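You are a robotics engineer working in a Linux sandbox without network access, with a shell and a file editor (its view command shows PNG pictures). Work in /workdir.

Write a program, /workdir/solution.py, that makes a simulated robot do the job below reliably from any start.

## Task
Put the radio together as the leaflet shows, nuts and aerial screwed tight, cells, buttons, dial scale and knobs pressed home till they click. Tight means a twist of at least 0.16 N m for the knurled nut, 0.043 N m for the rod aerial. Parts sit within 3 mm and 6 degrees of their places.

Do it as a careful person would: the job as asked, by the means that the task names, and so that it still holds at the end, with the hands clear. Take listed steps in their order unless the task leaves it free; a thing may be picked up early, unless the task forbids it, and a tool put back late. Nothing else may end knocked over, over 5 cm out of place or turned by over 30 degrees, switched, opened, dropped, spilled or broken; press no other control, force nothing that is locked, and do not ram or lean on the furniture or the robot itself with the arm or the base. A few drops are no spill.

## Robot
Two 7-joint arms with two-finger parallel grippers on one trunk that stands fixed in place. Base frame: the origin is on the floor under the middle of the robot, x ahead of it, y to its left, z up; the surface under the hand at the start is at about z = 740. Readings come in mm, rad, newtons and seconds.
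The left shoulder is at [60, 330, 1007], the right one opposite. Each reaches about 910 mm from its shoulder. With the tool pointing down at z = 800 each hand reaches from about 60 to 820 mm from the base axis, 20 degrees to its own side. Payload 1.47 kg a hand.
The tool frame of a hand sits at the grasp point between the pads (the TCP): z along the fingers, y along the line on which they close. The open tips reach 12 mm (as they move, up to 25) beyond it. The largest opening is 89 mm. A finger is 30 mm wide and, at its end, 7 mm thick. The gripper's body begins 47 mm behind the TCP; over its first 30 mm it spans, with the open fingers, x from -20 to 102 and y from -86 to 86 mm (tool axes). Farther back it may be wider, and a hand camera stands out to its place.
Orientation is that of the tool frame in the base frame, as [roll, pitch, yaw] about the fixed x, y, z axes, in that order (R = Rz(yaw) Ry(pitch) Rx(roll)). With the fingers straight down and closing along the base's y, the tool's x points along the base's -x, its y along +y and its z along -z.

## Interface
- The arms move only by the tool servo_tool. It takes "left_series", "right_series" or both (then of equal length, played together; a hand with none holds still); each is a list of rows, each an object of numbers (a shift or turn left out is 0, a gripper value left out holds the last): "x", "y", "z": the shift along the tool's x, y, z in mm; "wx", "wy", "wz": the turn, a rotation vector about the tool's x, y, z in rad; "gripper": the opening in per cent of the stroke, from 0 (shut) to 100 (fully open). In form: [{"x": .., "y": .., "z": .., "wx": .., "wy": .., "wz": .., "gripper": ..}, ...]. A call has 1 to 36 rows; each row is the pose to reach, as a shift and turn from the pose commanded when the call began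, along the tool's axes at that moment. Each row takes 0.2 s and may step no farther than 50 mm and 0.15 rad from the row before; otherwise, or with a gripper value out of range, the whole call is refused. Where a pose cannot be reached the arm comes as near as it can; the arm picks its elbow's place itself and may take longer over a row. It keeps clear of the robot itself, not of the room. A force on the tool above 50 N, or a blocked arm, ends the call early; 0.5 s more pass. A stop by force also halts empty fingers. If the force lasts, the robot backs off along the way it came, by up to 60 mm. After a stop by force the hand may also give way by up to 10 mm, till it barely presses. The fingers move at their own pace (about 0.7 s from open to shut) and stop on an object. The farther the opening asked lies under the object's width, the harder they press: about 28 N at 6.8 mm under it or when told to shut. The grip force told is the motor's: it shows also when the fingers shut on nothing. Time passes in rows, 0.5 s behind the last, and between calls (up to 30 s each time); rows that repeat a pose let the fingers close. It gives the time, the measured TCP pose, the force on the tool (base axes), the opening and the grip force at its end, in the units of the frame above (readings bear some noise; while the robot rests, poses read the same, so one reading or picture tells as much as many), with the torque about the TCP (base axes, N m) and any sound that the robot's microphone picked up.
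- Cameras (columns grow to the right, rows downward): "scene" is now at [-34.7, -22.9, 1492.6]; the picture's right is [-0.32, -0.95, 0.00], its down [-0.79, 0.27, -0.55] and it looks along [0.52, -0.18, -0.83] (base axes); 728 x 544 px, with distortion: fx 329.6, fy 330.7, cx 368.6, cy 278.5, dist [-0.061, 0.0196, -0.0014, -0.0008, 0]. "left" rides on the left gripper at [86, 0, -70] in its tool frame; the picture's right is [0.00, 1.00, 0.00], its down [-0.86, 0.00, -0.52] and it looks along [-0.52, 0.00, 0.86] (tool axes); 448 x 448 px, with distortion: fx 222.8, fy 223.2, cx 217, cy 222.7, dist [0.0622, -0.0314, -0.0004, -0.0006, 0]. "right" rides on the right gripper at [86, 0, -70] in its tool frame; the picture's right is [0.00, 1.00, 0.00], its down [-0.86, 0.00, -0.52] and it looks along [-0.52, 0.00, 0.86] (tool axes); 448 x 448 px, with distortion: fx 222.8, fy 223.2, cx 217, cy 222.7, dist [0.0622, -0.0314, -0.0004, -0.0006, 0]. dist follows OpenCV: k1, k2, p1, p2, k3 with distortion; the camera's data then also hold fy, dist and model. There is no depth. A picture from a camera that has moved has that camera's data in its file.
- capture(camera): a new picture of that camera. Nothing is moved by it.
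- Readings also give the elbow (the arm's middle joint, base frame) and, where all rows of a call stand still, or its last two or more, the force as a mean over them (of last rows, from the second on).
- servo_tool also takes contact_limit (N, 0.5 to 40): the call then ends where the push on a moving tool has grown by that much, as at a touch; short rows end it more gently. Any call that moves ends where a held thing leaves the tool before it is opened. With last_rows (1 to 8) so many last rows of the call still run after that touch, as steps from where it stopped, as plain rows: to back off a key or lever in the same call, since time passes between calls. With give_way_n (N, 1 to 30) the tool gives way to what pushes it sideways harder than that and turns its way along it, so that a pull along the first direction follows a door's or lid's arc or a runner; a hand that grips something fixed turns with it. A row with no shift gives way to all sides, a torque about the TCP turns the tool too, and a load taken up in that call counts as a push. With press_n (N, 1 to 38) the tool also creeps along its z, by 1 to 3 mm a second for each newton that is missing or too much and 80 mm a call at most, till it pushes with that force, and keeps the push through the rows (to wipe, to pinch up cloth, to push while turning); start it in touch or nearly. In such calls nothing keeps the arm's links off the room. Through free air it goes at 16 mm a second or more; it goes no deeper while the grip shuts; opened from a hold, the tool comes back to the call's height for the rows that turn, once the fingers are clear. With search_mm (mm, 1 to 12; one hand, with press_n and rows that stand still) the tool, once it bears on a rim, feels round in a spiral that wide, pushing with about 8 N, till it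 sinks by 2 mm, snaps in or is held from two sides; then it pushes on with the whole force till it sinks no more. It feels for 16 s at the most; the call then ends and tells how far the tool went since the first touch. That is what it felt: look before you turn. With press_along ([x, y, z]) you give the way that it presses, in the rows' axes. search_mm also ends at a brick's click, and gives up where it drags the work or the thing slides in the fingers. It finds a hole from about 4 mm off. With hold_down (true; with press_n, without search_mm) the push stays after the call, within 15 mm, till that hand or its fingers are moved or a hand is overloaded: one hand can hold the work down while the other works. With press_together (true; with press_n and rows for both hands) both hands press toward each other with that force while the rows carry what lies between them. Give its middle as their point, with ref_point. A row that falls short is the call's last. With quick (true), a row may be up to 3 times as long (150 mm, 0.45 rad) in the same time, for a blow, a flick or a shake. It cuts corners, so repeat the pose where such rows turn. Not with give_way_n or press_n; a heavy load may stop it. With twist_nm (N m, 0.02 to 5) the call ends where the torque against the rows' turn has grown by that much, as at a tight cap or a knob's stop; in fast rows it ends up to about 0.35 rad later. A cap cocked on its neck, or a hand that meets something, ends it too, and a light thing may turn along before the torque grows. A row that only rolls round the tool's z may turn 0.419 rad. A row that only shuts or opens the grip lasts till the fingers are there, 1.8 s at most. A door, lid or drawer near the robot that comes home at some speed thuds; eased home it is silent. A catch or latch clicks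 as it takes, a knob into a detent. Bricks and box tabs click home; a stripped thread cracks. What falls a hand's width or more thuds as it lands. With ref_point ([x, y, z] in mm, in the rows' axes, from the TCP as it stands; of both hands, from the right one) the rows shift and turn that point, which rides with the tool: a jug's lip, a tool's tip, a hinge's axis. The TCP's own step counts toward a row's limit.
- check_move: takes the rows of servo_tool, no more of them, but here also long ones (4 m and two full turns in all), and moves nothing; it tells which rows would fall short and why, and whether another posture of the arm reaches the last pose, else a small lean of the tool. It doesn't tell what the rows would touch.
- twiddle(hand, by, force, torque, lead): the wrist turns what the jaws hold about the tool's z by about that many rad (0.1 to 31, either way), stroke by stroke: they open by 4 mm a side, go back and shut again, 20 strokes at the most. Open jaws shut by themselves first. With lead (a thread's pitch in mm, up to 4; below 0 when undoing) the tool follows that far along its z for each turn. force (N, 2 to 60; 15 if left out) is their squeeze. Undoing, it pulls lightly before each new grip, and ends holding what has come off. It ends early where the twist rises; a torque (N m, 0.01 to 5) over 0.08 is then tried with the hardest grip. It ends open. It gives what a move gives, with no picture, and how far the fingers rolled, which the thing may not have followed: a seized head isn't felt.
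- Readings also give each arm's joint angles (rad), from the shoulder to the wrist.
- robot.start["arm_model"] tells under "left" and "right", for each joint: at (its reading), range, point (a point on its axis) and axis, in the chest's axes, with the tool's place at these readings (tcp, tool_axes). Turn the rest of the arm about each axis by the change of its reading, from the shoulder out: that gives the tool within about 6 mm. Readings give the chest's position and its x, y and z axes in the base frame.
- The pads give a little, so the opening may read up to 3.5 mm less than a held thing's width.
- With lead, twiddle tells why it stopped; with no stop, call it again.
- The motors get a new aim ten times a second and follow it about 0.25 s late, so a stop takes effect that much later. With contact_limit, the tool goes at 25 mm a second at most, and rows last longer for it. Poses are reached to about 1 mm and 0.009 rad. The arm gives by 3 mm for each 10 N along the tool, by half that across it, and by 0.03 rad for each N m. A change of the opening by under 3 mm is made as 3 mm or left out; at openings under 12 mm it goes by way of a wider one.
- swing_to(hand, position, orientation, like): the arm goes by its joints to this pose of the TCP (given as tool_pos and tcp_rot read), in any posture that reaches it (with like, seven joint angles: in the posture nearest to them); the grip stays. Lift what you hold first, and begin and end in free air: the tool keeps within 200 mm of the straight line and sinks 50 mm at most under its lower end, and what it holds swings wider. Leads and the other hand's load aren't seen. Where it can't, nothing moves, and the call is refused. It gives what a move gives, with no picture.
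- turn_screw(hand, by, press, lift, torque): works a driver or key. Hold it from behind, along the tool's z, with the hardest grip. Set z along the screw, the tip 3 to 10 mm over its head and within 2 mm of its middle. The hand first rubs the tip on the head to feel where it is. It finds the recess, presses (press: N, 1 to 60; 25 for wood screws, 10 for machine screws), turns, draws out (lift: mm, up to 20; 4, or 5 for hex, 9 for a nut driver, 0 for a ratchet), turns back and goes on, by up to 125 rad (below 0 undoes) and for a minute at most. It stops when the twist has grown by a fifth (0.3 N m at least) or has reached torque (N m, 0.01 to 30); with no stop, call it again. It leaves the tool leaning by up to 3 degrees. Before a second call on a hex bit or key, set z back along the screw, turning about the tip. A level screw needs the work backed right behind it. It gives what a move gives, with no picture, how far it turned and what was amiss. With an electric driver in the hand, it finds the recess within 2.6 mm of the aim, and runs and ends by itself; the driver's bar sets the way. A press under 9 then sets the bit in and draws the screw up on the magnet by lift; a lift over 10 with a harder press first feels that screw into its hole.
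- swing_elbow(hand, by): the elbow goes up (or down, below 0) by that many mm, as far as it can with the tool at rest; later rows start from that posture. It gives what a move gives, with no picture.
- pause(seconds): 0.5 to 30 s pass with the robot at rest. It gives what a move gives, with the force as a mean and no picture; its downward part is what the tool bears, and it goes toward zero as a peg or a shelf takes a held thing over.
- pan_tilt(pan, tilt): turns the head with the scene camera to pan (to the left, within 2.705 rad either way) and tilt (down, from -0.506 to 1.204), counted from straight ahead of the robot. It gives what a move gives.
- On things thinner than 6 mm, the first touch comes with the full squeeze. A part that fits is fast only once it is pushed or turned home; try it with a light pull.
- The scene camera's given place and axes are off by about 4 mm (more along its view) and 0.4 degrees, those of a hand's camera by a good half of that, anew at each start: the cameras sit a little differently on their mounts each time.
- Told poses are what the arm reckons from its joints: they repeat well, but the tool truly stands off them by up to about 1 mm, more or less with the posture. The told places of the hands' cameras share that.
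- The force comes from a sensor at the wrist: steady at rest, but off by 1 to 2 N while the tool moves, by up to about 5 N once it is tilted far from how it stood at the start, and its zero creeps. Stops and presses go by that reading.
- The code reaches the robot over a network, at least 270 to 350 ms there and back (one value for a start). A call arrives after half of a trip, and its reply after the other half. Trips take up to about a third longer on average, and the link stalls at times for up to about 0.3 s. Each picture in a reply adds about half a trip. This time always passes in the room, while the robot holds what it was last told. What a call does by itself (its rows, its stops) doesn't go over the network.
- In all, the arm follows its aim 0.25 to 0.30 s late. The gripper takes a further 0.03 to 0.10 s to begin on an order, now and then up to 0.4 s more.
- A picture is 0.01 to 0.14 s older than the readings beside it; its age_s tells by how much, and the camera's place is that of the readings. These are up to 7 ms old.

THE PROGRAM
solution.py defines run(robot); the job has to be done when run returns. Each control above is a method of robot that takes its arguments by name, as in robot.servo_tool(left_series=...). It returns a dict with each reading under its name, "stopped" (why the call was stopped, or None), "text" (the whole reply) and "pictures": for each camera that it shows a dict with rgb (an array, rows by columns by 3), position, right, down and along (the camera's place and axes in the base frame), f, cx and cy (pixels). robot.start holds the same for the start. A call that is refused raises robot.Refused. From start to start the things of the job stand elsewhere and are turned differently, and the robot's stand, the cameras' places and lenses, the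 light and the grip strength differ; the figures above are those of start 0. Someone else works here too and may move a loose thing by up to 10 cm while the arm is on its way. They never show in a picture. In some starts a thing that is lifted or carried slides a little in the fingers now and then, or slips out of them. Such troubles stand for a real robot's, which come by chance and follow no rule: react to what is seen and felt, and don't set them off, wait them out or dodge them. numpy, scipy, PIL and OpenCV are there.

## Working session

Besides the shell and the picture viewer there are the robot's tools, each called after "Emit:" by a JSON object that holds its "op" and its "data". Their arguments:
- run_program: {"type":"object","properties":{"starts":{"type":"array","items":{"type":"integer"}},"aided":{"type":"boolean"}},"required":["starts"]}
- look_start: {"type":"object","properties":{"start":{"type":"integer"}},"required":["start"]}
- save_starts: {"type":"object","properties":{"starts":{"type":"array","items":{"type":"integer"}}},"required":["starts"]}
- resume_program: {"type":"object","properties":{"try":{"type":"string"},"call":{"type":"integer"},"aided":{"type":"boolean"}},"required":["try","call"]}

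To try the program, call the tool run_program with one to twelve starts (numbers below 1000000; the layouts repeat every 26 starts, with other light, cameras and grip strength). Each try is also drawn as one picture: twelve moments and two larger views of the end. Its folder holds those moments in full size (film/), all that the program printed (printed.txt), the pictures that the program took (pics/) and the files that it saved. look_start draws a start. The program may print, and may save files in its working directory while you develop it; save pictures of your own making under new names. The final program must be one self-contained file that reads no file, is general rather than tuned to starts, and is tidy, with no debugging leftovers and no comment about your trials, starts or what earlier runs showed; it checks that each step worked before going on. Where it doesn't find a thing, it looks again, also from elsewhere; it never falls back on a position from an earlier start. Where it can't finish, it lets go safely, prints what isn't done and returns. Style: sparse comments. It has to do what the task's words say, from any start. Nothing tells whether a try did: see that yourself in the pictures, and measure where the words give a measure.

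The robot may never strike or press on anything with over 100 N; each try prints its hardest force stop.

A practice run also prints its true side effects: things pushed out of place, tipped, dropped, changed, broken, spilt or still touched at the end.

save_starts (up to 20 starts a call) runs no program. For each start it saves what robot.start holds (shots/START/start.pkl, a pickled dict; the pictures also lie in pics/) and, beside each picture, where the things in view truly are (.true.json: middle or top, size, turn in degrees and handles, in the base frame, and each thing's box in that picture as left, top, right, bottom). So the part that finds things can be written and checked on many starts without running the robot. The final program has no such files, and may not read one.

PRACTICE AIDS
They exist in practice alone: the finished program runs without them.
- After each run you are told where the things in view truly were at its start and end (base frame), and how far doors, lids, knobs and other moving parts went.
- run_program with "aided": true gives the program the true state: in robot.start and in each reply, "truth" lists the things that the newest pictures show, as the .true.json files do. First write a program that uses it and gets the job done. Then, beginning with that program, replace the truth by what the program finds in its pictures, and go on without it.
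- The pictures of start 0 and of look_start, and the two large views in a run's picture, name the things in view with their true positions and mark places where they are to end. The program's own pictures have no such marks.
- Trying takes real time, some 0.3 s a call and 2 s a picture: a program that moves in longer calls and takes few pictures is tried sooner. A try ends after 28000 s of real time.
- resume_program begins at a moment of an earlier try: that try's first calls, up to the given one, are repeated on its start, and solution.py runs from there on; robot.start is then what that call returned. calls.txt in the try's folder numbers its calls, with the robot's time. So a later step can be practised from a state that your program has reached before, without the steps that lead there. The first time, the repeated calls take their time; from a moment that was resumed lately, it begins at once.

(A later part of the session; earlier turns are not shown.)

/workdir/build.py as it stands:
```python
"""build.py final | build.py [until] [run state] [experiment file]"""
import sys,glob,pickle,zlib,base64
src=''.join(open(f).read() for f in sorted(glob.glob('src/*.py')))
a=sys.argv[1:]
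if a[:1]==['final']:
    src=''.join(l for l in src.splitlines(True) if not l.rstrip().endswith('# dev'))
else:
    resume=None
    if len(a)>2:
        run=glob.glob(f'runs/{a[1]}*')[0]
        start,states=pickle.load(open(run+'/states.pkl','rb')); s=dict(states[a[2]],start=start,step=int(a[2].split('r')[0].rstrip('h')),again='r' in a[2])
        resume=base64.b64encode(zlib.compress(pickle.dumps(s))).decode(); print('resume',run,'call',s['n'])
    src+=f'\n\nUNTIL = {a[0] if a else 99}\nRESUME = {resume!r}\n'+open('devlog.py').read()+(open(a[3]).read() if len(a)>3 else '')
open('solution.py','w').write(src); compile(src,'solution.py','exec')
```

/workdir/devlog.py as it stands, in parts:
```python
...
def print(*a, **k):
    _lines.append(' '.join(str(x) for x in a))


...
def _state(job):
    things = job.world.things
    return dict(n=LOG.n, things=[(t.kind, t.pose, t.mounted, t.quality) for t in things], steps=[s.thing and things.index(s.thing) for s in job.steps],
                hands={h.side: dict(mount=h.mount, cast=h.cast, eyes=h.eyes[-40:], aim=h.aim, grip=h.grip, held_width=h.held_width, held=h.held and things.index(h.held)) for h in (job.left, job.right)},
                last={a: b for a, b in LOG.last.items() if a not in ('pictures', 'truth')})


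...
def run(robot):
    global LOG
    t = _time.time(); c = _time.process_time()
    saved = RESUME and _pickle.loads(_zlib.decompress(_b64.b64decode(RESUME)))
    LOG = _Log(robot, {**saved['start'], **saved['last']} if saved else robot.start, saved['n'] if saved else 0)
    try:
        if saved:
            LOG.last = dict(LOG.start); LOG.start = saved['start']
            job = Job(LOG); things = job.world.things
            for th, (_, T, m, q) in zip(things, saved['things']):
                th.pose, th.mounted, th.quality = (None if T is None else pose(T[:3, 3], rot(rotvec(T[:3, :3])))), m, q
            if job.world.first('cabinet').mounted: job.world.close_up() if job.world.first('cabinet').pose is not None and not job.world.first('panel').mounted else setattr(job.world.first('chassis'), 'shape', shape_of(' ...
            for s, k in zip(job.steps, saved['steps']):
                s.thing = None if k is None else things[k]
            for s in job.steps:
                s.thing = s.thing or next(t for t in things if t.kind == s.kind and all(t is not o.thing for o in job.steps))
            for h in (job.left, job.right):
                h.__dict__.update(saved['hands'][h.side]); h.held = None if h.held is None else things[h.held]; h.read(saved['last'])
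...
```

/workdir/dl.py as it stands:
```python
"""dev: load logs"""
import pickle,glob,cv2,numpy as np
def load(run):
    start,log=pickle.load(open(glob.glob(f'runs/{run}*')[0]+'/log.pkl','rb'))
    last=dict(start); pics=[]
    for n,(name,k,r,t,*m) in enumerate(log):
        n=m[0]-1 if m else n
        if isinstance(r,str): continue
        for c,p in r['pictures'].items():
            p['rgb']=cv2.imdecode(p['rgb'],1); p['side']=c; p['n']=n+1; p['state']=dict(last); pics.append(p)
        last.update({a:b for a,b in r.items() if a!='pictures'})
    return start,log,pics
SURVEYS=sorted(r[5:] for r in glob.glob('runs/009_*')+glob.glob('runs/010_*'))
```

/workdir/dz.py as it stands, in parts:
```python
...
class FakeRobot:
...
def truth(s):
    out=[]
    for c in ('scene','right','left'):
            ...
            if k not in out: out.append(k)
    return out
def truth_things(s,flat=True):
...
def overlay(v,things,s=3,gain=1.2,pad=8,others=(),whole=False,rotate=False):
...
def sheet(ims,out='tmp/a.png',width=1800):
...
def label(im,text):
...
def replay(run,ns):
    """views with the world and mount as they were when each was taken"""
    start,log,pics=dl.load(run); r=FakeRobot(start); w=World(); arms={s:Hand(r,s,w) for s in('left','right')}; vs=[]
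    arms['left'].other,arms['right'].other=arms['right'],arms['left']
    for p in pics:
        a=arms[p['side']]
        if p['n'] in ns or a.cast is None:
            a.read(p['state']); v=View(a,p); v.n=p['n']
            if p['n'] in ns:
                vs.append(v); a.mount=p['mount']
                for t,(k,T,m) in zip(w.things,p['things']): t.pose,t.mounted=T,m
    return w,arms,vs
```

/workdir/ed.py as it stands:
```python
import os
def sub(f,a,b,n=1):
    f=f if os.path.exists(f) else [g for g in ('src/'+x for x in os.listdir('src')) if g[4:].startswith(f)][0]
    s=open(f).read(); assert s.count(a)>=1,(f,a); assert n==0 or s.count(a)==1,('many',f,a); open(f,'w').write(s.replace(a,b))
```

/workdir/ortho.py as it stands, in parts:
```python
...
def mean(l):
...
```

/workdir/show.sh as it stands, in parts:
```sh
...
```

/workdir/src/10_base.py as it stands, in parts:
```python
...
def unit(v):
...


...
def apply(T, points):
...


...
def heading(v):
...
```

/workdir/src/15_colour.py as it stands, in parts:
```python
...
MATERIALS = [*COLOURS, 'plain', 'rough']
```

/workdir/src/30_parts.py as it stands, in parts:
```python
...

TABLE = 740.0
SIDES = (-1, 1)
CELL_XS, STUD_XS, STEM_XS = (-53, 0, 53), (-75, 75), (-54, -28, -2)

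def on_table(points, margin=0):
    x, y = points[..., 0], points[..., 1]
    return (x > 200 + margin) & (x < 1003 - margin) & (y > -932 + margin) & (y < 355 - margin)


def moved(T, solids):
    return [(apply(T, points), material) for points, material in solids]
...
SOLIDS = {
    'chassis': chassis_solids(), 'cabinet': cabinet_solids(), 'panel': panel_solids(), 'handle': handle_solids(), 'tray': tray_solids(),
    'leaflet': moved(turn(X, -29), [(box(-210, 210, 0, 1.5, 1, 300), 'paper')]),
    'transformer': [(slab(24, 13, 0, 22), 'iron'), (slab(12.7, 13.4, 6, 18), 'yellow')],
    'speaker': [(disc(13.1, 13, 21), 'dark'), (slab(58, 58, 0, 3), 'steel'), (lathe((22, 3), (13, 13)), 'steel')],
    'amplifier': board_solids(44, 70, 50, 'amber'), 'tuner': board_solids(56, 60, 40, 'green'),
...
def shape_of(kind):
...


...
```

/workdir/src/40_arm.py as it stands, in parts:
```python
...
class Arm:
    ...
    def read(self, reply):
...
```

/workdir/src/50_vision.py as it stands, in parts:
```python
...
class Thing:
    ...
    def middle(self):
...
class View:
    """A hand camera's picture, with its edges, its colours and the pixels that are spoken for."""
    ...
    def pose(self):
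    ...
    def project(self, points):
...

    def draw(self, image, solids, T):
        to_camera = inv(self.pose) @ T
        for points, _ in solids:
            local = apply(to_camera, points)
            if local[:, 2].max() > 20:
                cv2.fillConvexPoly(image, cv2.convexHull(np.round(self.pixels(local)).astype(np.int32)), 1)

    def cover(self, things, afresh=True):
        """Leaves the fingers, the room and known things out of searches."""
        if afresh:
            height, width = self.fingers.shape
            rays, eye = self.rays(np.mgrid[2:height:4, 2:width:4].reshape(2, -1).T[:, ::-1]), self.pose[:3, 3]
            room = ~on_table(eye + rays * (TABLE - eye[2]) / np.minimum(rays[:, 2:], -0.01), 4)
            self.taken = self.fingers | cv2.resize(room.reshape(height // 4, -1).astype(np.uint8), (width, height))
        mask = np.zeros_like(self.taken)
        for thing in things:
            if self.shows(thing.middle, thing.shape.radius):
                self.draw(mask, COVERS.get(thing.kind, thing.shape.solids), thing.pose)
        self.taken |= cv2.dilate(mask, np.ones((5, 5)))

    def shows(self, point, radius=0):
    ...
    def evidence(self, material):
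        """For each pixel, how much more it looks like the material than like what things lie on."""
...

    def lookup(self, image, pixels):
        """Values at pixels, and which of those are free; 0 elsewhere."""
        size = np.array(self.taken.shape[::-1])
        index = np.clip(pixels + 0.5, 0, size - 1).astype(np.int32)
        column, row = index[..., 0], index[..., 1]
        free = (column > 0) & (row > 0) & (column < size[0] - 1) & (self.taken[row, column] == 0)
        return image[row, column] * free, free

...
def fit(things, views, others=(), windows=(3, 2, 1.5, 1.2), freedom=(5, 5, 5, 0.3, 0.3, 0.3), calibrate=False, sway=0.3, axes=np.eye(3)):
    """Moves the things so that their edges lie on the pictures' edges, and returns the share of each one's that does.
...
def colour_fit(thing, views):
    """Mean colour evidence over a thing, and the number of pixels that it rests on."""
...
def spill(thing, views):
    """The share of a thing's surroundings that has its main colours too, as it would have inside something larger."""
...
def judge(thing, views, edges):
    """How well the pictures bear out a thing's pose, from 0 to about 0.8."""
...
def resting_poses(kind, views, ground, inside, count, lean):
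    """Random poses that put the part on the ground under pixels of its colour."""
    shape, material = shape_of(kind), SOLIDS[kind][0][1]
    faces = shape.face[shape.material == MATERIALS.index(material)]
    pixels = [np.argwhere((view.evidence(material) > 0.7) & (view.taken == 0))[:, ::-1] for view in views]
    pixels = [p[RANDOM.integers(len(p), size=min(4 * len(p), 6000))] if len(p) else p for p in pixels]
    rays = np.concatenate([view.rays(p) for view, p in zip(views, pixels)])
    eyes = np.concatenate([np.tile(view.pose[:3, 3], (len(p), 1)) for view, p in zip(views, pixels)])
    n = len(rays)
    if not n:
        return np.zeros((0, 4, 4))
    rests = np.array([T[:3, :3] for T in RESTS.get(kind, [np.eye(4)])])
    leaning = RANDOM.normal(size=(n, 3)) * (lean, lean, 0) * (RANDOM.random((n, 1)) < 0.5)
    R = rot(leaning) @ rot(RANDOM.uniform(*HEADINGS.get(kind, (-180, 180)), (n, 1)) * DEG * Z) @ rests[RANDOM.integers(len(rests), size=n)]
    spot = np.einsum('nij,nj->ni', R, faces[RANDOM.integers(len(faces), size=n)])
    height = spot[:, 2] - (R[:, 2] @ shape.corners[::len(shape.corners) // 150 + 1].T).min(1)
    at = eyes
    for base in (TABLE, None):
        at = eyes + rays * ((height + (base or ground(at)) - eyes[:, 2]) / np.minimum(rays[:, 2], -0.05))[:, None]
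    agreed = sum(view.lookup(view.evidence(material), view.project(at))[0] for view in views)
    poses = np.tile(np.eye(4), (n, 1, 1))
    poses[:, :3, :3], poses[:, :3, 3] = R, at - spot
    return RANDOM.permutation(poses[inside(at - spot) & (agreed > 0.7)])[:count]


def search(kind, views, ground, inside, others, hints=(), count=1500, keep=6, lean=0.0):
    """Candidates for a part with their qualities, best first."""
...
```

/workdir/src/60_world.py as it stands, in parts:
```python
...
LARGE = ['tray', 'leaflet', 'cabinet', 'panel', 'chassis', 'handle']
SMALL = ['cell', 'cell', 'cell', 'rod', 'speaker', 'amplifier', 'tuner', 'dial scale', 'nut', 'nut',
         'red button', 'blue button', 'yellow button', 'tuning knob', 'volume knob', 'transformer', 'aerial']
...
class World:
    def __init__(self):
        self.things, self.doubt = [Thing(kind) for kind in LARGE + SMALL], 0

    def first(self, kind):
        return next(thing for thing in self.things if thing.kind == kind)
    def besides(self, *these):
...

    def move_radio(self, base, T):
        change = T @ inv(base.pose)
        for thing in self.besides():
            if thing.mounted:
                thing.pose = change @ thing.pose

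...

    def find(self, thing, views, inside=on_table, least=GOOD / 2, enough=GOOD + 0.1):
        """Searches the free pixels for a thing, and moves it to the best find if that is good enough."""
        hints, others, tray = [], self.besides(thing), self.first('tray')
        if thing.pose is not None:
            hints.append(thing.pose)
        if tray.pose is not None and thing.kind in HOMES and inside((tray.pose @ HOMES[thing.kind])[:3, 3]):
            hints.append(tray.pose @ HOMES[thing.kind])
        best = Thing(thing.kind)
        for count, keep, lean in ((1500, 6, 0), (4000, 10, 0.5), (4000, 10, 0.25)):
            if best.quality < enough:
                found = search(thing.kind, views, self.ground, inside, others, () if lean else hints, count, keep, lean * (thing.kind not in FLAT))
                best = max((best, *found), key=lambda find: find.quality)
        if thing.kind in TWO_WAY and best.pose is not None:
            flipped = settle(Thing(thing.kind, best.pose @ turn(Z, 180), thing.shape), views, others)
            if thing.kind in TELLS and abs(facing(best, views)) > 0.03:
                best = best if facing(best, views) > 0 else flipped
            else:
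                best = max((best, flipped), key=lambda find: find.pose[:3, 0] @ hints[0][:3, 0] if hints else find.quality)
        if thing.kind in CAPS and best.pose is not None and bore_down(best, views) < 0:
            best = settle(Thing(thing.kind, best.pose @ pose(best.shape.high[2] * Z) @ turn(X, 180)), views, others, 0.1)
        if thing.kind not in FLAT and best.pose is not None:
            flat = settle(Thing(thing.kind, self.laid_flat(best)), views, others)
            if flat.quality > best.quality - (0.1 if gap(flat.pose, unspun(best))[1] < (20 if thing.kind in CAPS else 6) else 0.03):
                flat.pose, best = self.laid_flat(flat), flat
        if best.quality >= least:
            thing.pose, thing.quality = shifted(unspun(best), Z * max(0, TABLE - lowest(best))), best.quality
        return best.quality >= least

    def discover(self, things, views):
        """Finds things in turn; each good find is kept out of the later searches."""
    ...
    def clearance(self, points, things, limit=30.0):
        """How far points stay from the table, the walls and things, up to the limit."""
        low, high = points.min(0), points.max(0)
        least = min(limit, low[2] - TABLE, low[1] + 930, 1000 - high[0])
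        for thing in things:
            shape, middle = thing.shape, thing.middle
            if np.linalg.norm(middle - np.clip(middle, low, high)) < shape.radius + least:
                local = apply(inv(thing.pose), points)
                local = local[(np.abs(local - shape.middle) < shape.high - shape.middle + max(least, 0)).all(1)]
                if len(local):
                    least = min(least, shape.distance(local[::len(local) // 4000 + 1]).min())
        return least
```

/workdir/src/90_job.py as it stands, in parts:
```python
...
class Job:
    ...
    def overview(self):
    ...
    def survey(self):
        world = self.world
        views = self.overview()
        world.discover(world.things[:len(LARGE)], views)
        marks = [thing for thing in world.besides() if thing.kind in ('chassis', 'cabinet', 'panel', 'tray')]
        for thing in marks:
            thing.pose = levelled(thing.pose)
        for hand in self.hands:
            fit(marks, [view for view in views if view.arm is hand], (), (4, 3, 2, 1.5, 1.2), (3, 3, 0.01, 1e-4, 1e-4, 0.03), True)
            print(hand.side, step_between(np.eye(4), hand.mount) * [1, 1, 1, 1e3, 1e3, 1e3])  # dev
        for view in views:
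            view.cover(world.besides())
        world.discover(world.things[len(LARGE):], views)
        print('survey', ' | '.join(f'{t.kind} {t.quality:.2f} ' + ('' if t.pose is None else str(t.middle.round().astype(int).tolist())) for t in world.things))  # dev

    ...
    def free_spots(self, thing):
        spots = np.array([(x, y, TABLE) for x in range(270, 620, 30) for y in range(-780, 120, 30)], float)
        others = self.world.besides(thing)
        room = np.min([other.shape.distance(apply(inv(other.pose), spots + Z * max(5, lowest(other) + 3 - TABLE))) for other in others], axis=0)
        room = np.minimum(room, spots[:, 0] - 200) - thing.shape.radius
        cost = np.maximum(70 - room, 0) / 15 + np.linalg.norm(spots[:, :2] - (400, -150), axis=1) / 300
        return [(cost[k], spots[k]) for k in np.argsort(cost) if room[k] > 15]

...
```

```bash
cd /workdir && for s in 1 2 3 4 5 6 7 8 9 10 11 12; do echo "-- $s"; grep -h '^survey' runs/026_start$s/dev.txt | tr '|' '\n' | awk '{for(i=1;i<=NF;i++) if($i ~ /^[01]\.[0-9][0-9]$/ && $i<0.42) printf "%s; ", $0}'; grep -h '^ways' runs/026_start$s/dev.txt; done; sed -i 's/head -1)/head -1)/' show.sh; ./show.sh 026_start1 | head -20 | cut -c1-200
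```

```text
-- 1
 amplifier 0.40 [654, -114, 783] ;  red button 0.39 [331, -10, 748] ;  tuning knob 0.00  ;  transformer 0.00  ; ways [np.float64(0.54), np.float64(0.24)]
-- 2
 amplifier 0.41 [655, -62, 783] ;  tuning knob 0.00  ;  volume knob 0.34 [676, -307, 751] ;  transformer 0.00  ; ways [np.float64(0.62), np.float64(0.3)]
-- 3
 tuning knob 0.00  ;  transformer 0.00  ; ways [np.float64(0.57), np.float64(0.28)]
-- 4
 handle 0.32 [358, -328, 758] ;  amplifier 0.38 [653, -11, 783] ;  transformer 0.37 [627, 60, 759] ; ways [np.float64(0.59), np.float64(0.26)]
-- 5
 volume knob 0.30 [731, 86, 751] ;  aerial 0.30 [658, -146, 802]; ways [np.float64(0.52), np.float64(0.26)]
-- 6
 amplifier 0.38 [654, -11, 783] ;  volume knob 0.32 [547, 156, 751] ; ways [np.float64(0.63), np.float64(0.32)]
-- 7
 transformer 0.33 [621, -24, 760] ; ways [np.float64(0.61), np.float64(0.27)]
-- 8
ways [np.float64(0.58), np.float64(0.29)]
-- 9
 amplifier 0.40 [654, -12, 783] ;  aerial 0.41 [658, -147, 802]; ways [np.float64(0.61), np.float64(0.3)]
-- 10
 aerial 0.38 [658, -149, 802]; ways [np.float64(0.59), np.float64(0.29)]
-- 11
 transformer 0.19 [233, -309, 757] ; ways [np.float64(0.65), np.float64(0.31)]
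-- 12
 nut 0.39 [660, 122, 747] ;  tuning knob 0.00  ; ways [np.float64(0.64), np.float64(0.31)]
right [-0.41 -0.19 4.23 -1.59 0.79 -2.16]
left [1.2 0.26 0.4 -2.31 1.94 -2.92]
survey tray 0.69 [570 -128 760] | leaflet 0.55 [743 331 871] | cabinet 0.60 [657 -700 784] | panel 0.65 [381 -669 750] | chassis 0.47 [440 -456 796] | handle 0.59 [654 -409 758] | cell 0.69 [592 102 7
ways [np.float64(0.54) np.float64(0.24)]
calibrate 4 [0.54] [-2.95 -0.37 4.27 -0.83 2.18 -0.86] [439.86 -454.91 740.05] -162.1718950931802
 room panel 1.2 1.2
 room handle 0.0 0.0
 room blue button 0.1 0.1
 room volume knob 0.0 0.0
=== 0 transformer at call 31
transformer: the transformer is nowhere to be seen
transformer: the transformer is nowhere to be seen
transformer: the transformer is nowhere to be seen
transformer: the transformer is nowhere to be seen
transformer: the transformer is nowhere to be seen
transformer: the transformer is nowhere to be seen
the transformer could not be fitted
Not done: transformer speaker amplifier tuner cell cell cell rod cabinet panel handle nut nut red button yellow button blue button dial scale volume knob tuning knob aerial
```

```bash
cd /workdir && sed -i "s/def load(run):/def load(run):\n    run=run+'\/' if '_start' in run else run/; s/glob.glob(f'runs\/{run}\*')\[0\]+'\/log.pkl'/glob.glob(f'runs\/{run}' if run[-1]=='\/' else f'runs\/{run}*')[0]+'\/log.pkl'/" dl.py && sed -i "s/glob.glob(f'runs\/{a\[1\]}\*')\[0\]/sorted(glob.glob(f'runs\/{a[1]}*'))[0]/" build.py && cat > q.py <<'E'
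from dz import *
ims=[]
for s in (1,2,3,11):
    run=f'026_start{s}'; start,log,pics=dl.load(run); ns=[p['n'] for p in pics][:14]
    w,arms,vs=replay(run,ns); vs=vs[:10]
    t=[t for t in truth_things(s) if t.kind=='transformer'][0]; others=w.besides(w.first('transformer'))
    for v in vs: v.cover(others)
    e=fit([t],vs,others,(4,3,2,1.2),(3,3,.1,1e-3,1e-3,.1))[0]
    print(s,'edges',round(e,2),'colour',np.round(colour_fit(t,vs),2),'spill',round(spill(t,vs),2),'judge',round(judge(t,vs,e),2),w.first('transformer').pose is None or w.first('transformer').middle)
    sv=sorted([v for v in vs if v.shows(t.middle)],key=lambda v:np.linalg.norm(v.pose[:3,3]-t.middle))[:4]
    for v in sv:
        ims.append(label(overlay(v,[t],210,others=others,pad=12),f'{s} {v.n}'))
        tt=Thing('transformer',t.pose); sh=t.shape; vis=(unit(v.pose[:3,3]-apply(t.pose,sh.face))*(sh.normal@t.pose[:3,:3].T)).sum(1)>.3
        for m in ('iron','yellow'):
            k=vis&(sh.material==MATERIALS.index(m)); u=v.project(apply(t.pose,sh.face[k])).round().astype(int).clip(0,447)
            if k.sum(): print('   ',v.n,m,np.median(v.colours[u[:,1],u[:,0]],0),v.evidence(m)[u[:,1],u[:,0]].mean().round(2),end='')
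        print()
sheet(ims)
E
python3 q.py
```

```text
1 edges 0.54 colour [  1.22 877.5 ] spill 0.04 judge 0.52 True
    20 iron [0.12 0.1  0.14] 1.81    20 yellow [-0.03  0.04  0.05] -1.81
    6 iron [-0.38  0.09  0.03] 1.14    6 yellow [-0.46  0.09 -0.  ] -1.04
    18 iron [-0.38  0.08  0.04] 0.95    18 yellow [-0.56  0.2  -0.64] 1.78
2 edges 0.58 colour [  0.77 952.57] spill 0.0 judge 0.45 True
    9 iron [-0.65  0.05 -0.01] 0.69    9 yellow [-0.71  0.17 -0.46] 1.48
    3 iron [-0.62  0.03  0.03] 0.52    3 yellow [-0.63  0.08 -0.12] -0.59
    5 iron [-1.1   0.08 -0.  ] 1.43    5 yellow [-0.76  0.09 -0.09] -0.44
    21 iron [-0.91  0.01 -0.02] 0.5    21 yellow [-0.85  0.18 -0.56] 1.46
3 edges 0.59 colour [  0.92 880.98] spill 0.0 judge 0.5 True
    7 iron [0.1  0.1  0.15] 1.95    7 yellow [-0.01  0.07  0.1 ] -1.85
    5 iron [-0.48  0.07  0.01] 0.61    5 yellow [-0.42  0.21 -0.67] 1.88
    13 iron [-0.28  0.03  0.05] 0.61    13 yellow [-0.44  0.06 -0.03] -1.09
11 edges 0.64 colour [  0.83 684.33] spill 0.0 judge 0.5 [ 233.37 -308.8   757.39]
    21 iron [-0.9   0.04 -0.04] 0.77    21 yellow [-0.87  0.14 -0.43] 0.9
    3 iron [-0.53  0.02  0.04] 0.82    3 yellow [-0.56  0.02  0.02] -1.76
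    15 iron [-0.78  0.05 -0.01] 0.45    15 yellow [-0.69  0.19 -0.6 ] 1.41
    5 iron [-0.99  0.01  0.01] 0.85    5 yellow [-0.98  0.01  0.02] -1.76
```

View /workdir/tmp/a.png

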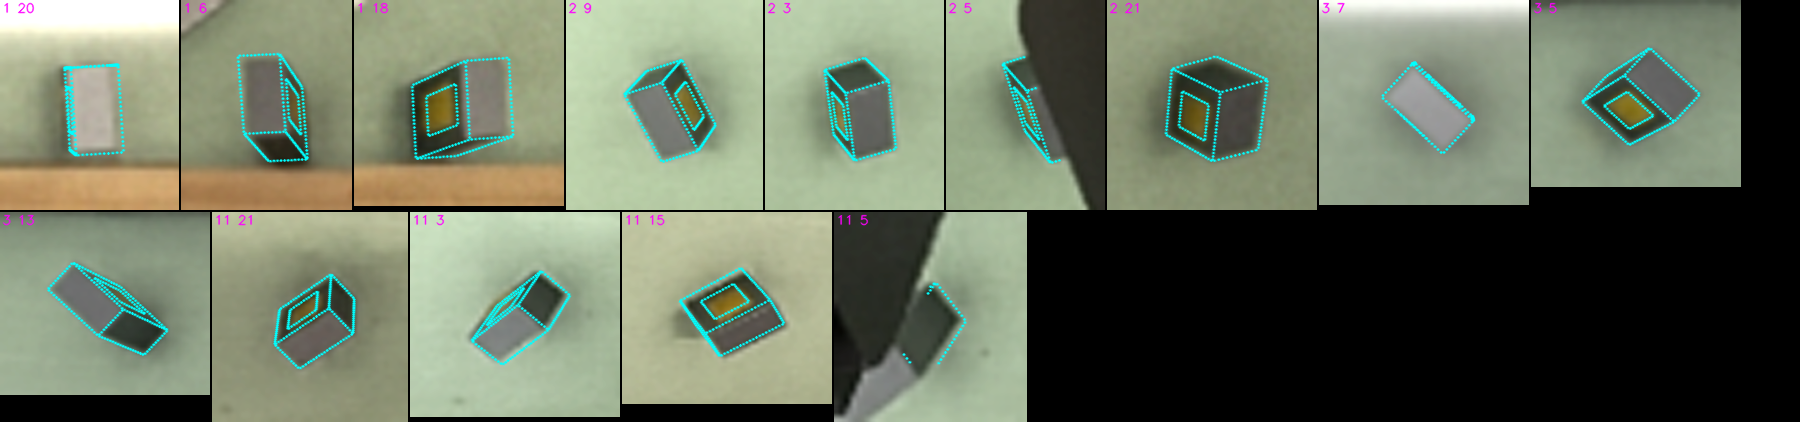

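```bash
cd /workdir && for s in 1 2 3 4 5 6 7 8 9 10 11 12; do grep -h '^survey' runs/026_start$s/dev.txt | cut -d'|' -f2 | tr '\n' ' '; done; echo; cat > q.py <<'E'
from dz import *
ims=[]
for s,kind in ((1,'transformer'),(2,'transformer'),(3,'transformer'),(11,'transformer'),(12,'tuning knob')):
    run=f'026_start{s}'; start,log,pics=dl.load(run); ns=[p['n'] for p in pics][:11]
    w,arms,vs=replay(run,ns); vs=vs[:10]; t=w.first(kind); t.pose=None; others=w.besides()
    for v in vs: v.cover(others)
    P=resting_poses(kind,vs,w.ground,on_table,4000,0)
    cells=collections.Counter(map(tuple,(P[:,:2,3]//60*60+30).astype(int).tolist())); print(s,len(P),cells.most_common(6))
    print('   ',[(f.middle[:2].round().tolist(),round(float(f.quality),2)) for f in search(kind,vs,w.ground,on_table,others)])
    m=SOLIDS[kind][0][1]
    for v in sorted(vs,key=lambda v:-((v.evidence(m)>.7)&(v.taken==0)).sum())[:2]:
        im=v.rgb.copy(); im[v.taken>0]//=2; im[(v.evidence(m)>.7)&(v.taken==0)]=(255,0,255); ims.append(label(cv2.resize(im[:384],None,fx=.78,fy=.78),f'{s} {v.n}'))
sheet(ims)
E
python3 q.py
```

```text
 leaflet 0.55 [743, 331, 871]   leaflet 0.49 [831, -269, 872]   leaflet 0.54 [813, -318, 871]   leaflet 0.47 [837, -332, 872]   leaflet 0.50 [820, -231, 871]   leaflet 0.70 [851, -242, 871]   leaflet 0.74 [837, -205, 871]   leaflet 0.58 [820, -225, 871]   leaflet 0.53 [815, -291, 871]   leaflet 0.49 [815, -200, 871]   leaflet 0.83 [892, -220, 871]   leaflet 0.83 [893, -244, 871]  
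1 4000 [((450, 270), 224), ((390, 270), 212), ((810, -150), 130), ((810, -390), 126), ((450, 330), 126), ((330, 270), 123)]
    [([830.0, -114.0], 0.02), ([821.0, -120.0], 0.0), ([857.0, -411.0], 0.0), ([832.0, -120.0], 0.0), ([856.0, -428.0], 0.0), ([833.0, -341.0], 0.0)]
2 4000 [((570, 330), 258), ((870, -450), 255), ((330, 330), 191), ((270, 330), 182), ((630, -570), 172), ((390, 330), 159)]
    [([554.0, 312.0], 0.02), ([603.0, 314.0], 0.02), ([608.0, 320.0], 0.0), ([576.0, 331.0], 0.0), ([576.0, 328.0], 0.0), ([596.0, 330.0], 0.0)]
3 4000 [((390, 270), 187), ((690, -390), 183), ((570, 270), 171), ((450, 270), 167), ((870, -510), 146), ((630, 270), 141)]
    [([577.0, 268.0], 0.04), ([541.0, 267.0], 0.04), ([599.0, 267.0], 0.04), ([602.0, 278.0], 0.0), ([605.0, 330.0], 0.0), ([406.0, 273.0], 0.0)]
11 4000 [((210, -330), 177), ((210, -90), 168), ((630, -210), 167), ((210, -270), 136), ((210, -150), 129), ((930, -30), 125)]
    [([238.0, -261.0], 0.15), ([236.0, -68.0], 0.12), ([240.0, 125.0], 0.11), ([236.0, -86.0], 0.11), ([239.0, 125.0], 0.11), ([240.0, -103.0], 0.11)]
12 4000 [((570, 330), 415), ((510, 330), 272), ((630, -570), 267), ((630, 330), 250), ((390, 330), 244), ((690, 30), 213)]
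    [([560.0, 314.0], 0.01), ([600.0, 318.0], 0.0), ([603.0, 328.0], 0.0), ([595.0, 332.0], 0.0), ([581.0, 318.0], 0.0), ([574.0, 331.0], 0.0)]
```

View /workdir/tmp/a.png

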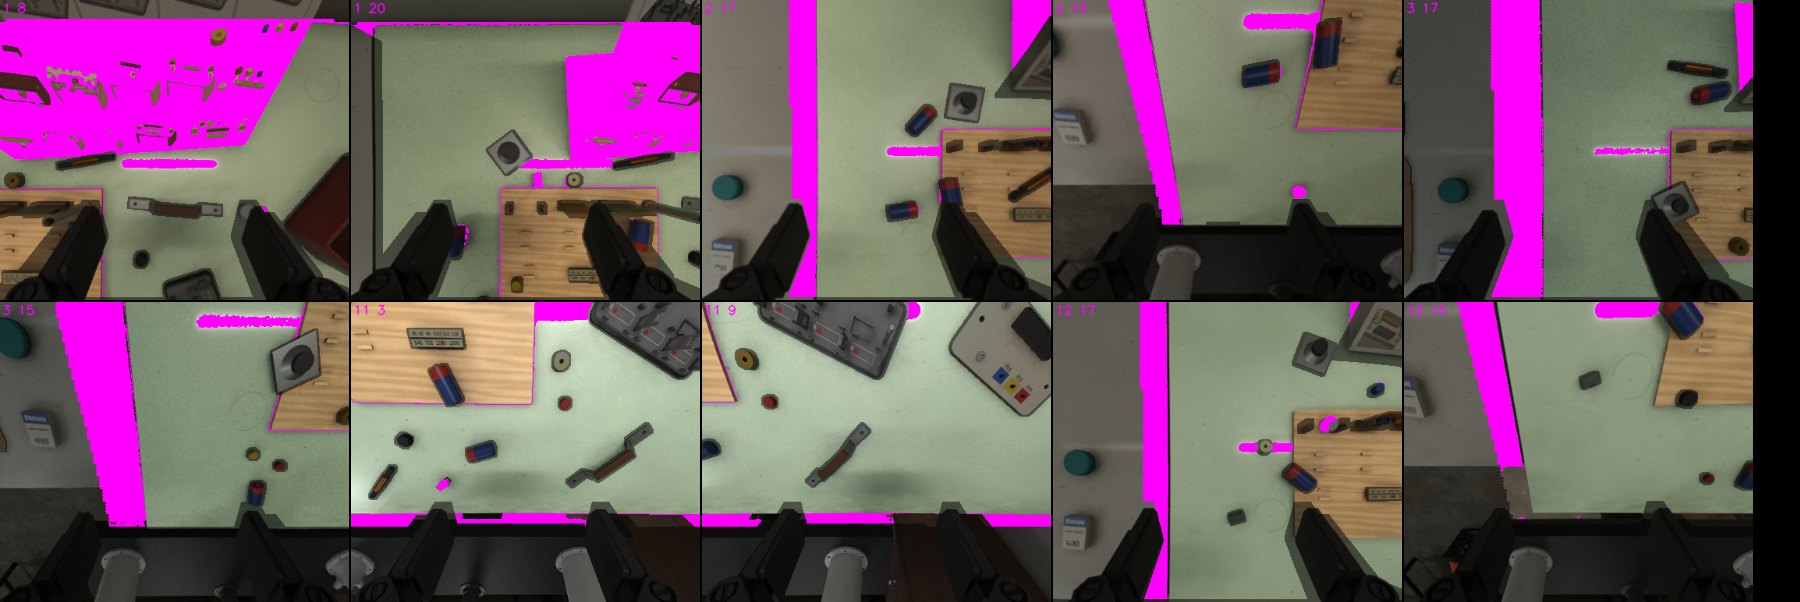

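```bash
cd /workdir && python3 - <<'E'
from ed import *
sub('30','''TABLE = 740.0
''','''TABLE, TABLE_SIZE = 740.0, np.array([803, 1287])
''')
sub('30','''def on_table(points, margin=0):
    x, y = points[..., 0], points[..., 1]
    return (x > 200 + margin) & (x < 1003 - margin) & (y > -932 + margin) & (y < 355 - margin)


''','')
sub('50','''    def draw(self''','''    def table_points(self, pixels):
        rays, eye = self.rays(pixels), self.pose[:3, 3]
        return eye + rays * (TABLE - eye[2]) / np.minimum(rays[:, 2:], -0.01)

    def draw(self''')
sub('50','''            rays, eye = self.rays(np.mgrid[2:height:4, 2:width:4].reshape(2, -1).T[:, ::-1]), self.pose[:3, 3]
            room = ~on_table(eye + rays * (TABLE - eye[2]) / np.minimum(rays[:, 2:], -0.01), 4)
''','''            room = self.arm.world.from_edge(self.table_points(np.mgrid[2:height:4, 2:width:4].reshape(2, -1).T[:, ::-1])) < 0
''')
sub('60','''Thing(kind) for kind in LARGE + SMALL], 0
''','''Thing(kind) for kind in LARGE + SMALL], 0
        self.table = np.array([600, -290])
''')
sub('60','''    def move_radio(''','''    def from_edge(self, points):
        """How far inside the table's outline points are."""
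        return (TABLE_SIZE / 2 - np.abs(points[..., :2] - self.table)).min(-1)

    def measure_table(self, views):
        """Places the table by the near and left edges of its colour."""
        points = np.concatenate([view.table_points(np.argwhere((view.background['table'] > 15) & (view.fingers == 0))[::3, ::-1]) for view in views])
        (xs, across), (ys, along) = (np.unique(cells, return_counts=True) for cells in np.unique((points[:, :2] / 6).round(), axis=0).T)
        self.table = 6 * np.array([xs[across > 50].min(), ys[along > 40].max()]) + TABLE_SIZE / 2 * (1, -1)

    def move_radio(''')
sub('60',"inside=on_table, least","inside=lambda points: True, least")
sub('60',"        least = min(limit, low[2] - TABLE, low[1] + 930, 1000 - high[0])\n","        walls = self.table + TABLE_SIZE / 2 * (1, -1)\n        least = min(limit, low[2] - TABLE, low[1] - walls[1], walls[0] - high[0])\n")
sub('90','''        views = self.overview()
        world.discover(world.things[:len(LARGE)], views)
''','''        views = self.overview()
        world.measure_table(views)
        for view in views:
            view.cover([])
        world.discover(world.things[:len(LARGE)], views)
''')
sub('90',"np.minimum(room, spots[:, 0] - 200)","np.minimum(room, self.world.from_edge(spots))")
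sub('50','''    pixels = [np.argwhere((view.evidence(material) > 0.7) & (view.taken == 0))[:, ::-1] for view in views]
''','''    pixels = [view.blobs(material, shape.radius) for view in views]
''')
sub('50','''    def lookup(self''','''    def blobs(self, material, radius):
        """The free pixels of a material, without areas of it that are far too large for a part of that radius."""
        mask = (self.evidence(material) > 0.7) & (self.taken == 0)
        size = int(4.5 * radius * self.focal[0] / (self.pose[2, 3] - TABLE))
        return np.argwhere(mask & (cv2.blur(mask.astype(np.float32), (size, size)) < 0.3 + radius / 200))[:, ::-1]

    def lookup(self''')
sub('devlog.py',"    return dict(n=LOG.n, things","    return dict(n=LOG.n, table=job.world.table, things")
sub('devlog.py',"            job = Job(LOG); things = job.world.things\n","            job = Job(LOG); things = job.world.things; job.world.table = saved.get('table', np.round(saved['things'][0][1][:2, 3] + (36, -263)))\n")
sub('dz.py',"                for t,(k,T,m) in zip(w.things,p['things']): t.pose,t.mounted=T,m\n","                for t,(k,T,m) in zip(w.things,p['things']): t.pose,t.mounted=T,m\n                if w.things[0].pose is not None: w.table=w.things[0].pose[:2,3]+(36,-263)\n                if w.things[2].mounted and w.things[2].pose is None: w.things[4].shape=shape_of('case')\n")
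E
cat > t6.py <<'E'
"""offline survey on logged runs: t6.py run..."""
from dz import *
ims=[]
for run in sys.argv[1:]:
    s=int(run.split('start')[1]); start,log,pics=dl.load(run); job=Job(FakeRobot(start)); w=job.world; vs=[]; tr=truth(s); t0=time.time(); out=[]
    for p in pics[:10]:
        a=getattr(job,p['side']); a.read(p['state']); v=View(a,p); v.n=p['n']; vs.append(v)
    job.overview=lambda:vs; _p=print; print=lambda *a:None; job.survey(); print=_p
    for th in w.things:
        if th.pose is None: out.append(th.kind+' NONE'); continue
        e=min([np.linalg.norm(th.middle-k[1]) for k in tr if k[0]==th.kind]+[1e9]); yaw=''
        if th.kind in('chassis','panel','cabinet'):
            d=(heading(th.pose[:3,0])-[k[2] for k in tr if k[0]==th.kind][0]+180)%360-180
            if abs(d)>3: yaw=f' YAW{d:.0f}'
        if th.quality<.36 and th.kind!='leaflet' or 10<e<1e8 or yaw: out.append(f"{th.kind} {th.quality:.2f} "+(f'e{e:.0f}' if e<1e8 else str(th.middle.round()))+yaw)
    L=w.first('leaflet'); print(s,round(time.time()-t0),'table',(w.table-w.first('tray').middle[:2]).round(),'leaflet',(L.middle[:2]-w.table).round(),round(heading(L.pose[:3,0])),round(L.quality,2),' | '.join(out),flush=True)
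    v=max(vs,key=lambda v:unit(L.middle-v.pose[:3,3])@v.pose[:3,2]); ims.append(label(overlay(v,[L],.66,whole=True),s))
    pickle.dump(([(t.kind,t.pose) for t in w.things],w.table),open(f'tmp/world_{s}.pkl','wb'))
sheet(ims,'tmp/a.png' if s%2 else 'tmp/b.png')
E
python3 - <<'E'
from dz import *
print([tuple(int(x) for x in k[1][:2])+(int(k[2]),) for s in range(26) for k in truth(s) if k[0]=='amplifier'])
E
(OMP_NUM_THREADS=1 python3 t6.py 026_start{1,3,5,7,9,11} > tmp/o1 2>&1 &  OMP_NUM_THREADS=1 python3 t6.py 026_start{2,4,6,8,10,12} > tmp/o2 2>&1; wait); cat tmp/o1 tmp/o2
```

```text
[(654, -13, -90), (654, -113, -90), (654, -63, -90), (654, -113, -90), (654, -13, -90), (654, -13, -90), (654, -13, -90), (654, -13, -90), (654, -13, -90), (654, -13, -90), (654, -13, -90), (699, -20, -90), (695, -58, -89), (704, -63, -90), (654, -13, -90), (654, -63, -90), (704, -63, -90), (662, -23, -88), (704, -13, -90), (654, -13, -90), (654, -13, -90), (654, -13, -90), (654, -13, -90), (704, -13, -90), (654, -63, -90), (654, -13, -90)]
right [-0.4  -0.19  4.23 -1.59  0.78 -2.17]
left [ 1.2   0.26  0.41 -2.33  1.94 -2.92]
survey tray 0.69 [570, -128, 760] | leaflet 0.48 [831, -326, 871] | cabinet 0.60 [657, -700, 784] | panel 0.65 [381, -669, 750] | chassis 0.47 [440, -456, 796] | handle 0.59 [654, -409, 758] | cell 0.69 [592, 102, 752] | cell 0.67 [335, -76, 752] | cell 0.59 [606, -233, 760] | rod 0.63 [739, -245, 746] | speaker 0.67 [756, 3, 750] | amplifier 0.40 [654, -114, 783] | tuner 0.45 [654, -191, 778] | dial scale 0.72 [534, -142, 758] | nut 0.74 [475, 51, 747] | nut 0.65 [704, -119, 747] | red button 0.53 [330, -9, 746] | blue button 0.68 [351, -311, 746] | yellow button 0.74 [515, -12, 754] | tuning knob 0.00  | volume knob 0.57 [558, -346, 748] | transformer 0.54 [705, -52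, 751] | aerial 0.47 [658, -251, 802]
1 17 table [  23. -257.] leaflet [238.  59.] -86 0.48 tuning knob NONE
right [-0.53 -0.69 -0.89  0.73  0.68  0.81]
left [ 0.7  -2.97  2.88 -3.95  4.65  4.31]
survey tray 0.59 [570, -127, 760] | leaflet 0.54 [813, -318, 871] | cabinet 0.66 [703, -673, 784] | panel 0.66 [386, -711, 750] | chassis 0.54 [530, -405, 797] | handle 0.60 [644, -467, 758] | cell 0.72 [752, -46, 752] | cell 0.71 [316, 10, 752] | cell 0.69 [535, -265, 760] | rod 0.74 [799, -27, 746] | speaker 0.81 [551, 13, 758] | amplifier 0.47 [654, -113, 783] | tuner 0.42 [655, -189, 778] | dial scale 0.73 [534, -141, 759] | nut 0.73 [404, -194, 747] | nut 0.67 [478, -95, 755] | red button 0.65 [381, -22, 746] | blue button 0.75 [613, -299, 746] | yellow button 0.70 [406, 37, 746] | tuning knob 0.62 [385, -415, 748] | volume knob 0.47 [438, -369, 748] | transformer 0.23 [582, 262, 751] | aerial 0.46 [658, -249, 802]
3 21 table [  24. -253.] leaflet [220.  61.] -89 0.54 transformer 0.23 e666
right [-0.08 -2.19  3.   -0.11  0.98 -0.95]
left [-1.06  1.88  1.85 -2.09  2.45 -0.56]
survey tray 0.63 [568, -25, 760] | leaflet 0.50 [820, -231, 871] | cabinet 0.70 [705, -614, 784] | panel 0.62 [432, -549, 750] | chassis 0.46 [418, -287, 796] | handle 0.57 [644, -292, 758] | cell 0.71 [699, -278, 752] | cell 0.64 [528, -118, 760] | cell 0.62 [376, -140, 752] | rod 0.74 [802, 29, 746] | speaker 0.53 [359, 98, 750] | amplifier 0.44 [653, -12, 783] | tuner 0.44 [653, -87, 778] | dial scale 0.72 [533, -39, 760] | nut 0.66 [364, -72, 747] | nut 0.63 [319, -125, 747] | red button 0.56 [458, 115, 754] | blue button 0.71 [578, -23, 754] | yellow button 0.68 [539, -341, 746] | tuning knob 0.57 [559, -430, 748] | volume knob 0.40 [471, 42, 756] | transformer 0.53 [730, 85, 751] | aerial 0.30 [658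, -146, 802]
5 24 table [  25. -264.] leaflet [227.  58.] -91 0.5 aerial 0.30 [ 658. -146.  802.]
right [ 0.59 -0.8   1.04 -2.2  -0.82  0.59]
left [-0.98  1.18 -0.23  0.93 -1.78 -3.26]
survey tray 0.66 [570, -25, 760] | leaflet 0.74 [837, -205, 871] | cabinet 0.75 [699, -597, 784] | panel 0.74 [464, -507, 750] | chassis 0.57 [443, -302, 797] | handle 0.67 [659, -281, 758] | cell 0.77 [560, 182, 752] | cell 0.76 [595, -156, 760] | cell 0.75 [623, 67, 760] | rod 0.77 [534, 67, 754] | speaker 0.72 [758, 76, 750] | amplifier 0.50 [654, -12, 783] | tuner 0.48 [654, -87, 778] | dial scale 0.76 [534, -39, 759] | nut 0.72 [401, -140, 747] | nut 0.69 [323, -9, 747] | red button 0.65 [488, -45, 754] | blue button 0.76 [409, -88, 746] | yellow button 0.60 [439, 41, 748] | tuning knob 0.60 [492, 197, 748] | volume knob 0.53 [386, -5, 748] | transformer 0.29 [620, -24, 759] | aerial 0.43 [659, -146, 802]
7 19 table [  30. -265.] leaflet [238.  85.] -92 0.74 transformer 0.29 e2
right [ 0.2   0.72 -0.73 -1.31  0.3   0.4 ]
left [-1.9  -0.37  0.59  3.07  4.76 -1.26]
survey tray 0.68 [570, -26, 760] | leaflet 0.53 [815, -291, 871] | cabinet 0.71 [605, -545, 784] | panel 0.73 [427, -599, 750] | chassis 0.53 [439, -344, 797] | handle 0.57 [625, -219, 758] | cell 0.79 [409, -47, 752] | cell 0.67 [638, 172, 752] | cell 0.68 [705, -75, 752] | rod 0.71 [518, 99, 754] | speaker 0.71 [689, 199, 750] | amplifier 0.39 [654, -12, 783] | tuner 0.49 [654, -88, 778] | dial scale 0.69 [534, -40, 759] | nut 0.69 [770, 67, 747] | nut 0.65 [469, -8, 755] | red button 0.62 [551, -96, 754] | blue button 0.69 [368, -210, 746] | yellow button 0.74 [700, -171, 746] | tuning knob 0.58 [571, -374, 748] | volume knob 0.58 [643, -384, 748] | transformer 0.43 [584, 51, 759] | aerial 0.41 [658, -147, 802]
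9 21 table [  24. -264.] leaflet [222.  -2.] -90 0.53 
right [ 0.07 -1.57  0.2  -4.42  1.54 -1.26]
left [-1.36 -0.6   0.69  1.88  1.21 -2.42]
survey tray 0.71 [614, -33, 760] | leaflet 0.83 [892, -220, 871] | cabinet 0.71 [753, -602, 784] | panel 0.80 [561, -610, 750] | chassis 0.64 [608, -350, 797] | handle 0.57 [395, -329, 758] | cell 0.83 [412, -85, 752] | cell 0.80 [639, -144, 760] | cell 0.76 [523, -48, 760] | rod 0.80 [338, 130, 746] | speaker 0.72 [691, 174, 750] | amplifier 0.52 [698, -19, 783] | tuner 0.50 [699, -95, 778] | dial scale 0.77 [578, -47, 759] | nut 0.77 [769, 30, 747] | nut 0.62 [555, -219, 747] | red button 0.76 [498, -233, 746] | blue button 0.71 [601, 148, 746] | yellow button 0.75 [784, -149, 746] | tuning knob 0.60 [757, -238, 748] | volume knob 0.61 [432, 50, 748] | transformer 0.58 [339, 1, 751] | aerial 0.50 [702, -155, 802]
11 16 table [  33. -256.] leaflet [244.  70.] -91 0.83 
right [-0.01  0.16 -2.19  1.53 -0.16  2.53]
left [-0.93  0.34 -2.68  0.19 -2.45  1.43]
survey tray 0.65 [569, -76, 760] | leaflet 0.48 [831, -268, 872] | cabinet 0.76 [765, -612, 784] | panel 0.78 [516, -676, 750] | chassis 0.57 [500, -408, 797] | handle 0.59 [648, -428, 758] | cell 0.69 [537, 143, 752] | cell 0.67 [703, 109, 752] | cell 0.67 [571, 58, 760] | rod 0.75 [590, -96, 754] | speaker 0.66 [739, 26, 750] | amplifier 0.41 [655, -62, 783] | tuner 0.44 [653, -137, 778] | dial scale 0.71 [534, -90, 759] | nut 0.71 [329, -208, 747] | nut 0.64 [713, -349, 747] | red button 0.57 [601, -185, 754] | blue button 0.73 [543, -262, 746] | yellow button 0.74 [692, -237, 746] | tuning knob 0.55 [311, 33, 748] | volume knob 0.52 [676, -307, 748] | transformer 0.45 [425, -287, 751] | aerial 0.54 [658, -198, 803]
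2 21 table [  30. -261.] leaflet [231.  69.] -91 0.48 
right [-0.4  -0.86 -4.57  3.78  1.44  4.52]
left [-1.21  3.53  5.37  9.66  6.79  2.24]
survey tray 0.56 [571, -26, 760] | leaflet 0.55 [836, -337, 871] | cabinet 0.59 [633, -567, 784] | panel 0.61 [340, -484, 750] | chassis 0.53 [552, -320, 797] | handle 0.32 [358, -328, 758] | cell 0.75 [716, -308, 752] | cell 0.69 [365, 142, 752] | cell 0.70 [287, -128, 752] | rod 0.79 [504, 215, 746] | speaker 0.76 [568, 42, 761] | amplifier 0.38 [653, -11, 783] | tuner 0.43 [654, -86, 778] | dial scale 0.71 [535, -39, 761] | nut 0.63 [817, -58, 747] | nut 0.55 [772, -91, 747] | red button 0.58 [576, -118, 754] | blue button 0.72 [438, 91, 746] | yellow button 0.56 [287, 46, 746] | tuning knob 0.55 [368, -198, 748] | volume knob 0.49 [703, -210, 748] | transformer 0.37 [627, 60, 759] | aerial 0.43 [658, -146, 802]
4 26 table [  22. -257.] leaflet [243. -53.] -92 0.55 handle 0.32 e1
right [ 1.21 -0.98  0.61 -4.11 -3.27 -2.68]
left [-0.85  2.52 -1.48  0.74 -4.26 -2.2 ]
survey tray 0.63 [568, -25, 760] | leaflet 0.70 [851, -242, 871] | cabinet 0.75 [722, -601, 784] | panel 0.76 [466, -536, 750] | chassis 0.60 [535, -302, 797] | handle 0.65 [664, -339, 758] | cell 0.72 [419, 172, 752] | cell 0.68 [827, 45, 752] | cell 0.68 [392, 63, 752] | rod 0.70 [410, -1, 749] | speaker 0.77 [590, -127, 760] | amplifier 0.38 [654, -11, 783] | tuner 0.47 [653, -88, 778] | dial scale 0.70 [533, -39, 759] | nut 0.68 [323, -198, 747] | nut 0.65 [585, -40, 755] | red button 0.57 [658, 186, 746] | blue button 0.70 [450, -326, 746] | yellow button 0.71 [480, -126, 754] | tuning knob 0.59 [396, -301, 748] | volume knob 0.55 [547, 157, 748] | transformer 0.54 [764, 37, 751] | aerial 0.44 [658, -147, 802]
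6 16 table [  31. -264.] leaflet [252.  48.] -89 0.7 
right [-0.36  0.36  3.33 -1.5   1.67  3.47]
left [-0.3  -0.27  0.03  2.6   1.73  1.1 ]
survey tray 0.66 [569, -27, 760] | leaflet 0.53 [820, -226, 871] | cabinet 0.69 [630, -578, 784] | panel 0.71 [426, -573, 750] | chassis 0.49 [365, -277, 797] | handle 0.61 [489, -418, 758] | cell 0.79 [581, 31, 760] | cell 0.79 [381, -137, 752] | cell 0.77 [679, -306, 752] | rod 0.67 [478, 41, 754] | speaker 0.78 [670, 170, 750] | amplifier 0.47 [653, -13, 783] | tuner 0.49 [653, -89, 778] | dial scale 0.76 [533, -41, 759] | nut 0.78 [579, -269, 747] | nut 0.70 [485, 90, 755] | red button 0.68 [560, 168, 746] | blue button 0.70 [710, 57, 746] | yellow button 0.76 [659, -208, 746] | tuning knob 0.58 [822, 38, 748] | volume knob 0.54 [490, -148, 756] | transformer 0.57 [425, 193, 751] | aerial 0.46 [657, -148, 802]
8 20 table [  24. -263.] leaflet [226.  64.] -87 0.53 
right [-0.21 -0.1   2.36  4.31  1.06  0.88]
left [ 1.16  0.75  0.59  1.23 -3.82 -1.41]
survey tray 0.66 [570, -26, 760] | leaflet 0.50 [815, -200, 871] | cabinet 0.67 [667, -554, 784] | panel 0.65 [315, -374, 750] | chassis 0.56 [540, -281, 797] | handle 0.62 [652, -296, 758] | cell 0.72 [549, -141, 760] | cell 0.68 [775, 120, 752] | cell 0.67 [703, 74, 757] | rod 0.81 [413, -187, 746] | speaker 0.62 [283, 143, 750] | amplifier 0.47 [655, -12, 783] | tuner 0.43 [656, -88, 778] | dial scale 0.75 [534, -41, 758] | nut 0.73 [438, -280, 747] | nut 0.55 [697, -120, 748] | red button 0.68 [501, 65, 754] | blue button 0.69 [433, -100, 748] | yellow button 0.71 [560, 216, 746] | tuning knob 0.57 [678, 182, 748] | volume knob 0.50 [365, -35, 748] | transformer 0.57 [407, -76, 751] | aerial 0.40 [657, -150, 802]
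10 20 table [  24. -263.] leaflet [222.  90.] -87 0.5 
right [ 1.06 -0.61  1.13 -1.35 -2.01 -2.23]
left [-0.07  0.67  1.16 -0.1  -1.24  1.54]
survey tray 0.70 [610, -77, 760] | leaflet 0.82 [894, -244, 871] | cabinet 0.74 [781, -611, 784] | panel 0.82 [492, -627, 750] | chassis 0.61 [537, -357, 797] | handle 0.65 [661, -426, 758] | cell 0.74 [713, -349, 752] | cell 0.74 [603, 64, 760] | cell 0.72 [359, -155, 752] | rod 0.80 [384, -301, 746] | speaker 0.68 [833, 29, 750] | amplifier 0.51 [693, -62, 783] | tuner 0.42 [696, -136, 778] | dial scale 0.74 [575, -91, 761] | nut 0.75 [444, -410, 747] | nut 0.39 [660, 122, 747] | red button 0.61 [348, -77, 746] | blue button 0.63 [763, -81, 746] | yellow button 0.72 [368, -198, 746] | tuning knob 0.59 [698, 11, 756] | volume knob 0.54 [503, 20, 756] | transformer 0.54 [530, 174, 751] | aerial 0.49 [700, -196, 802]
12 20 table [  37. -267.] leaflet [246.  99.] -95 0.82 
```

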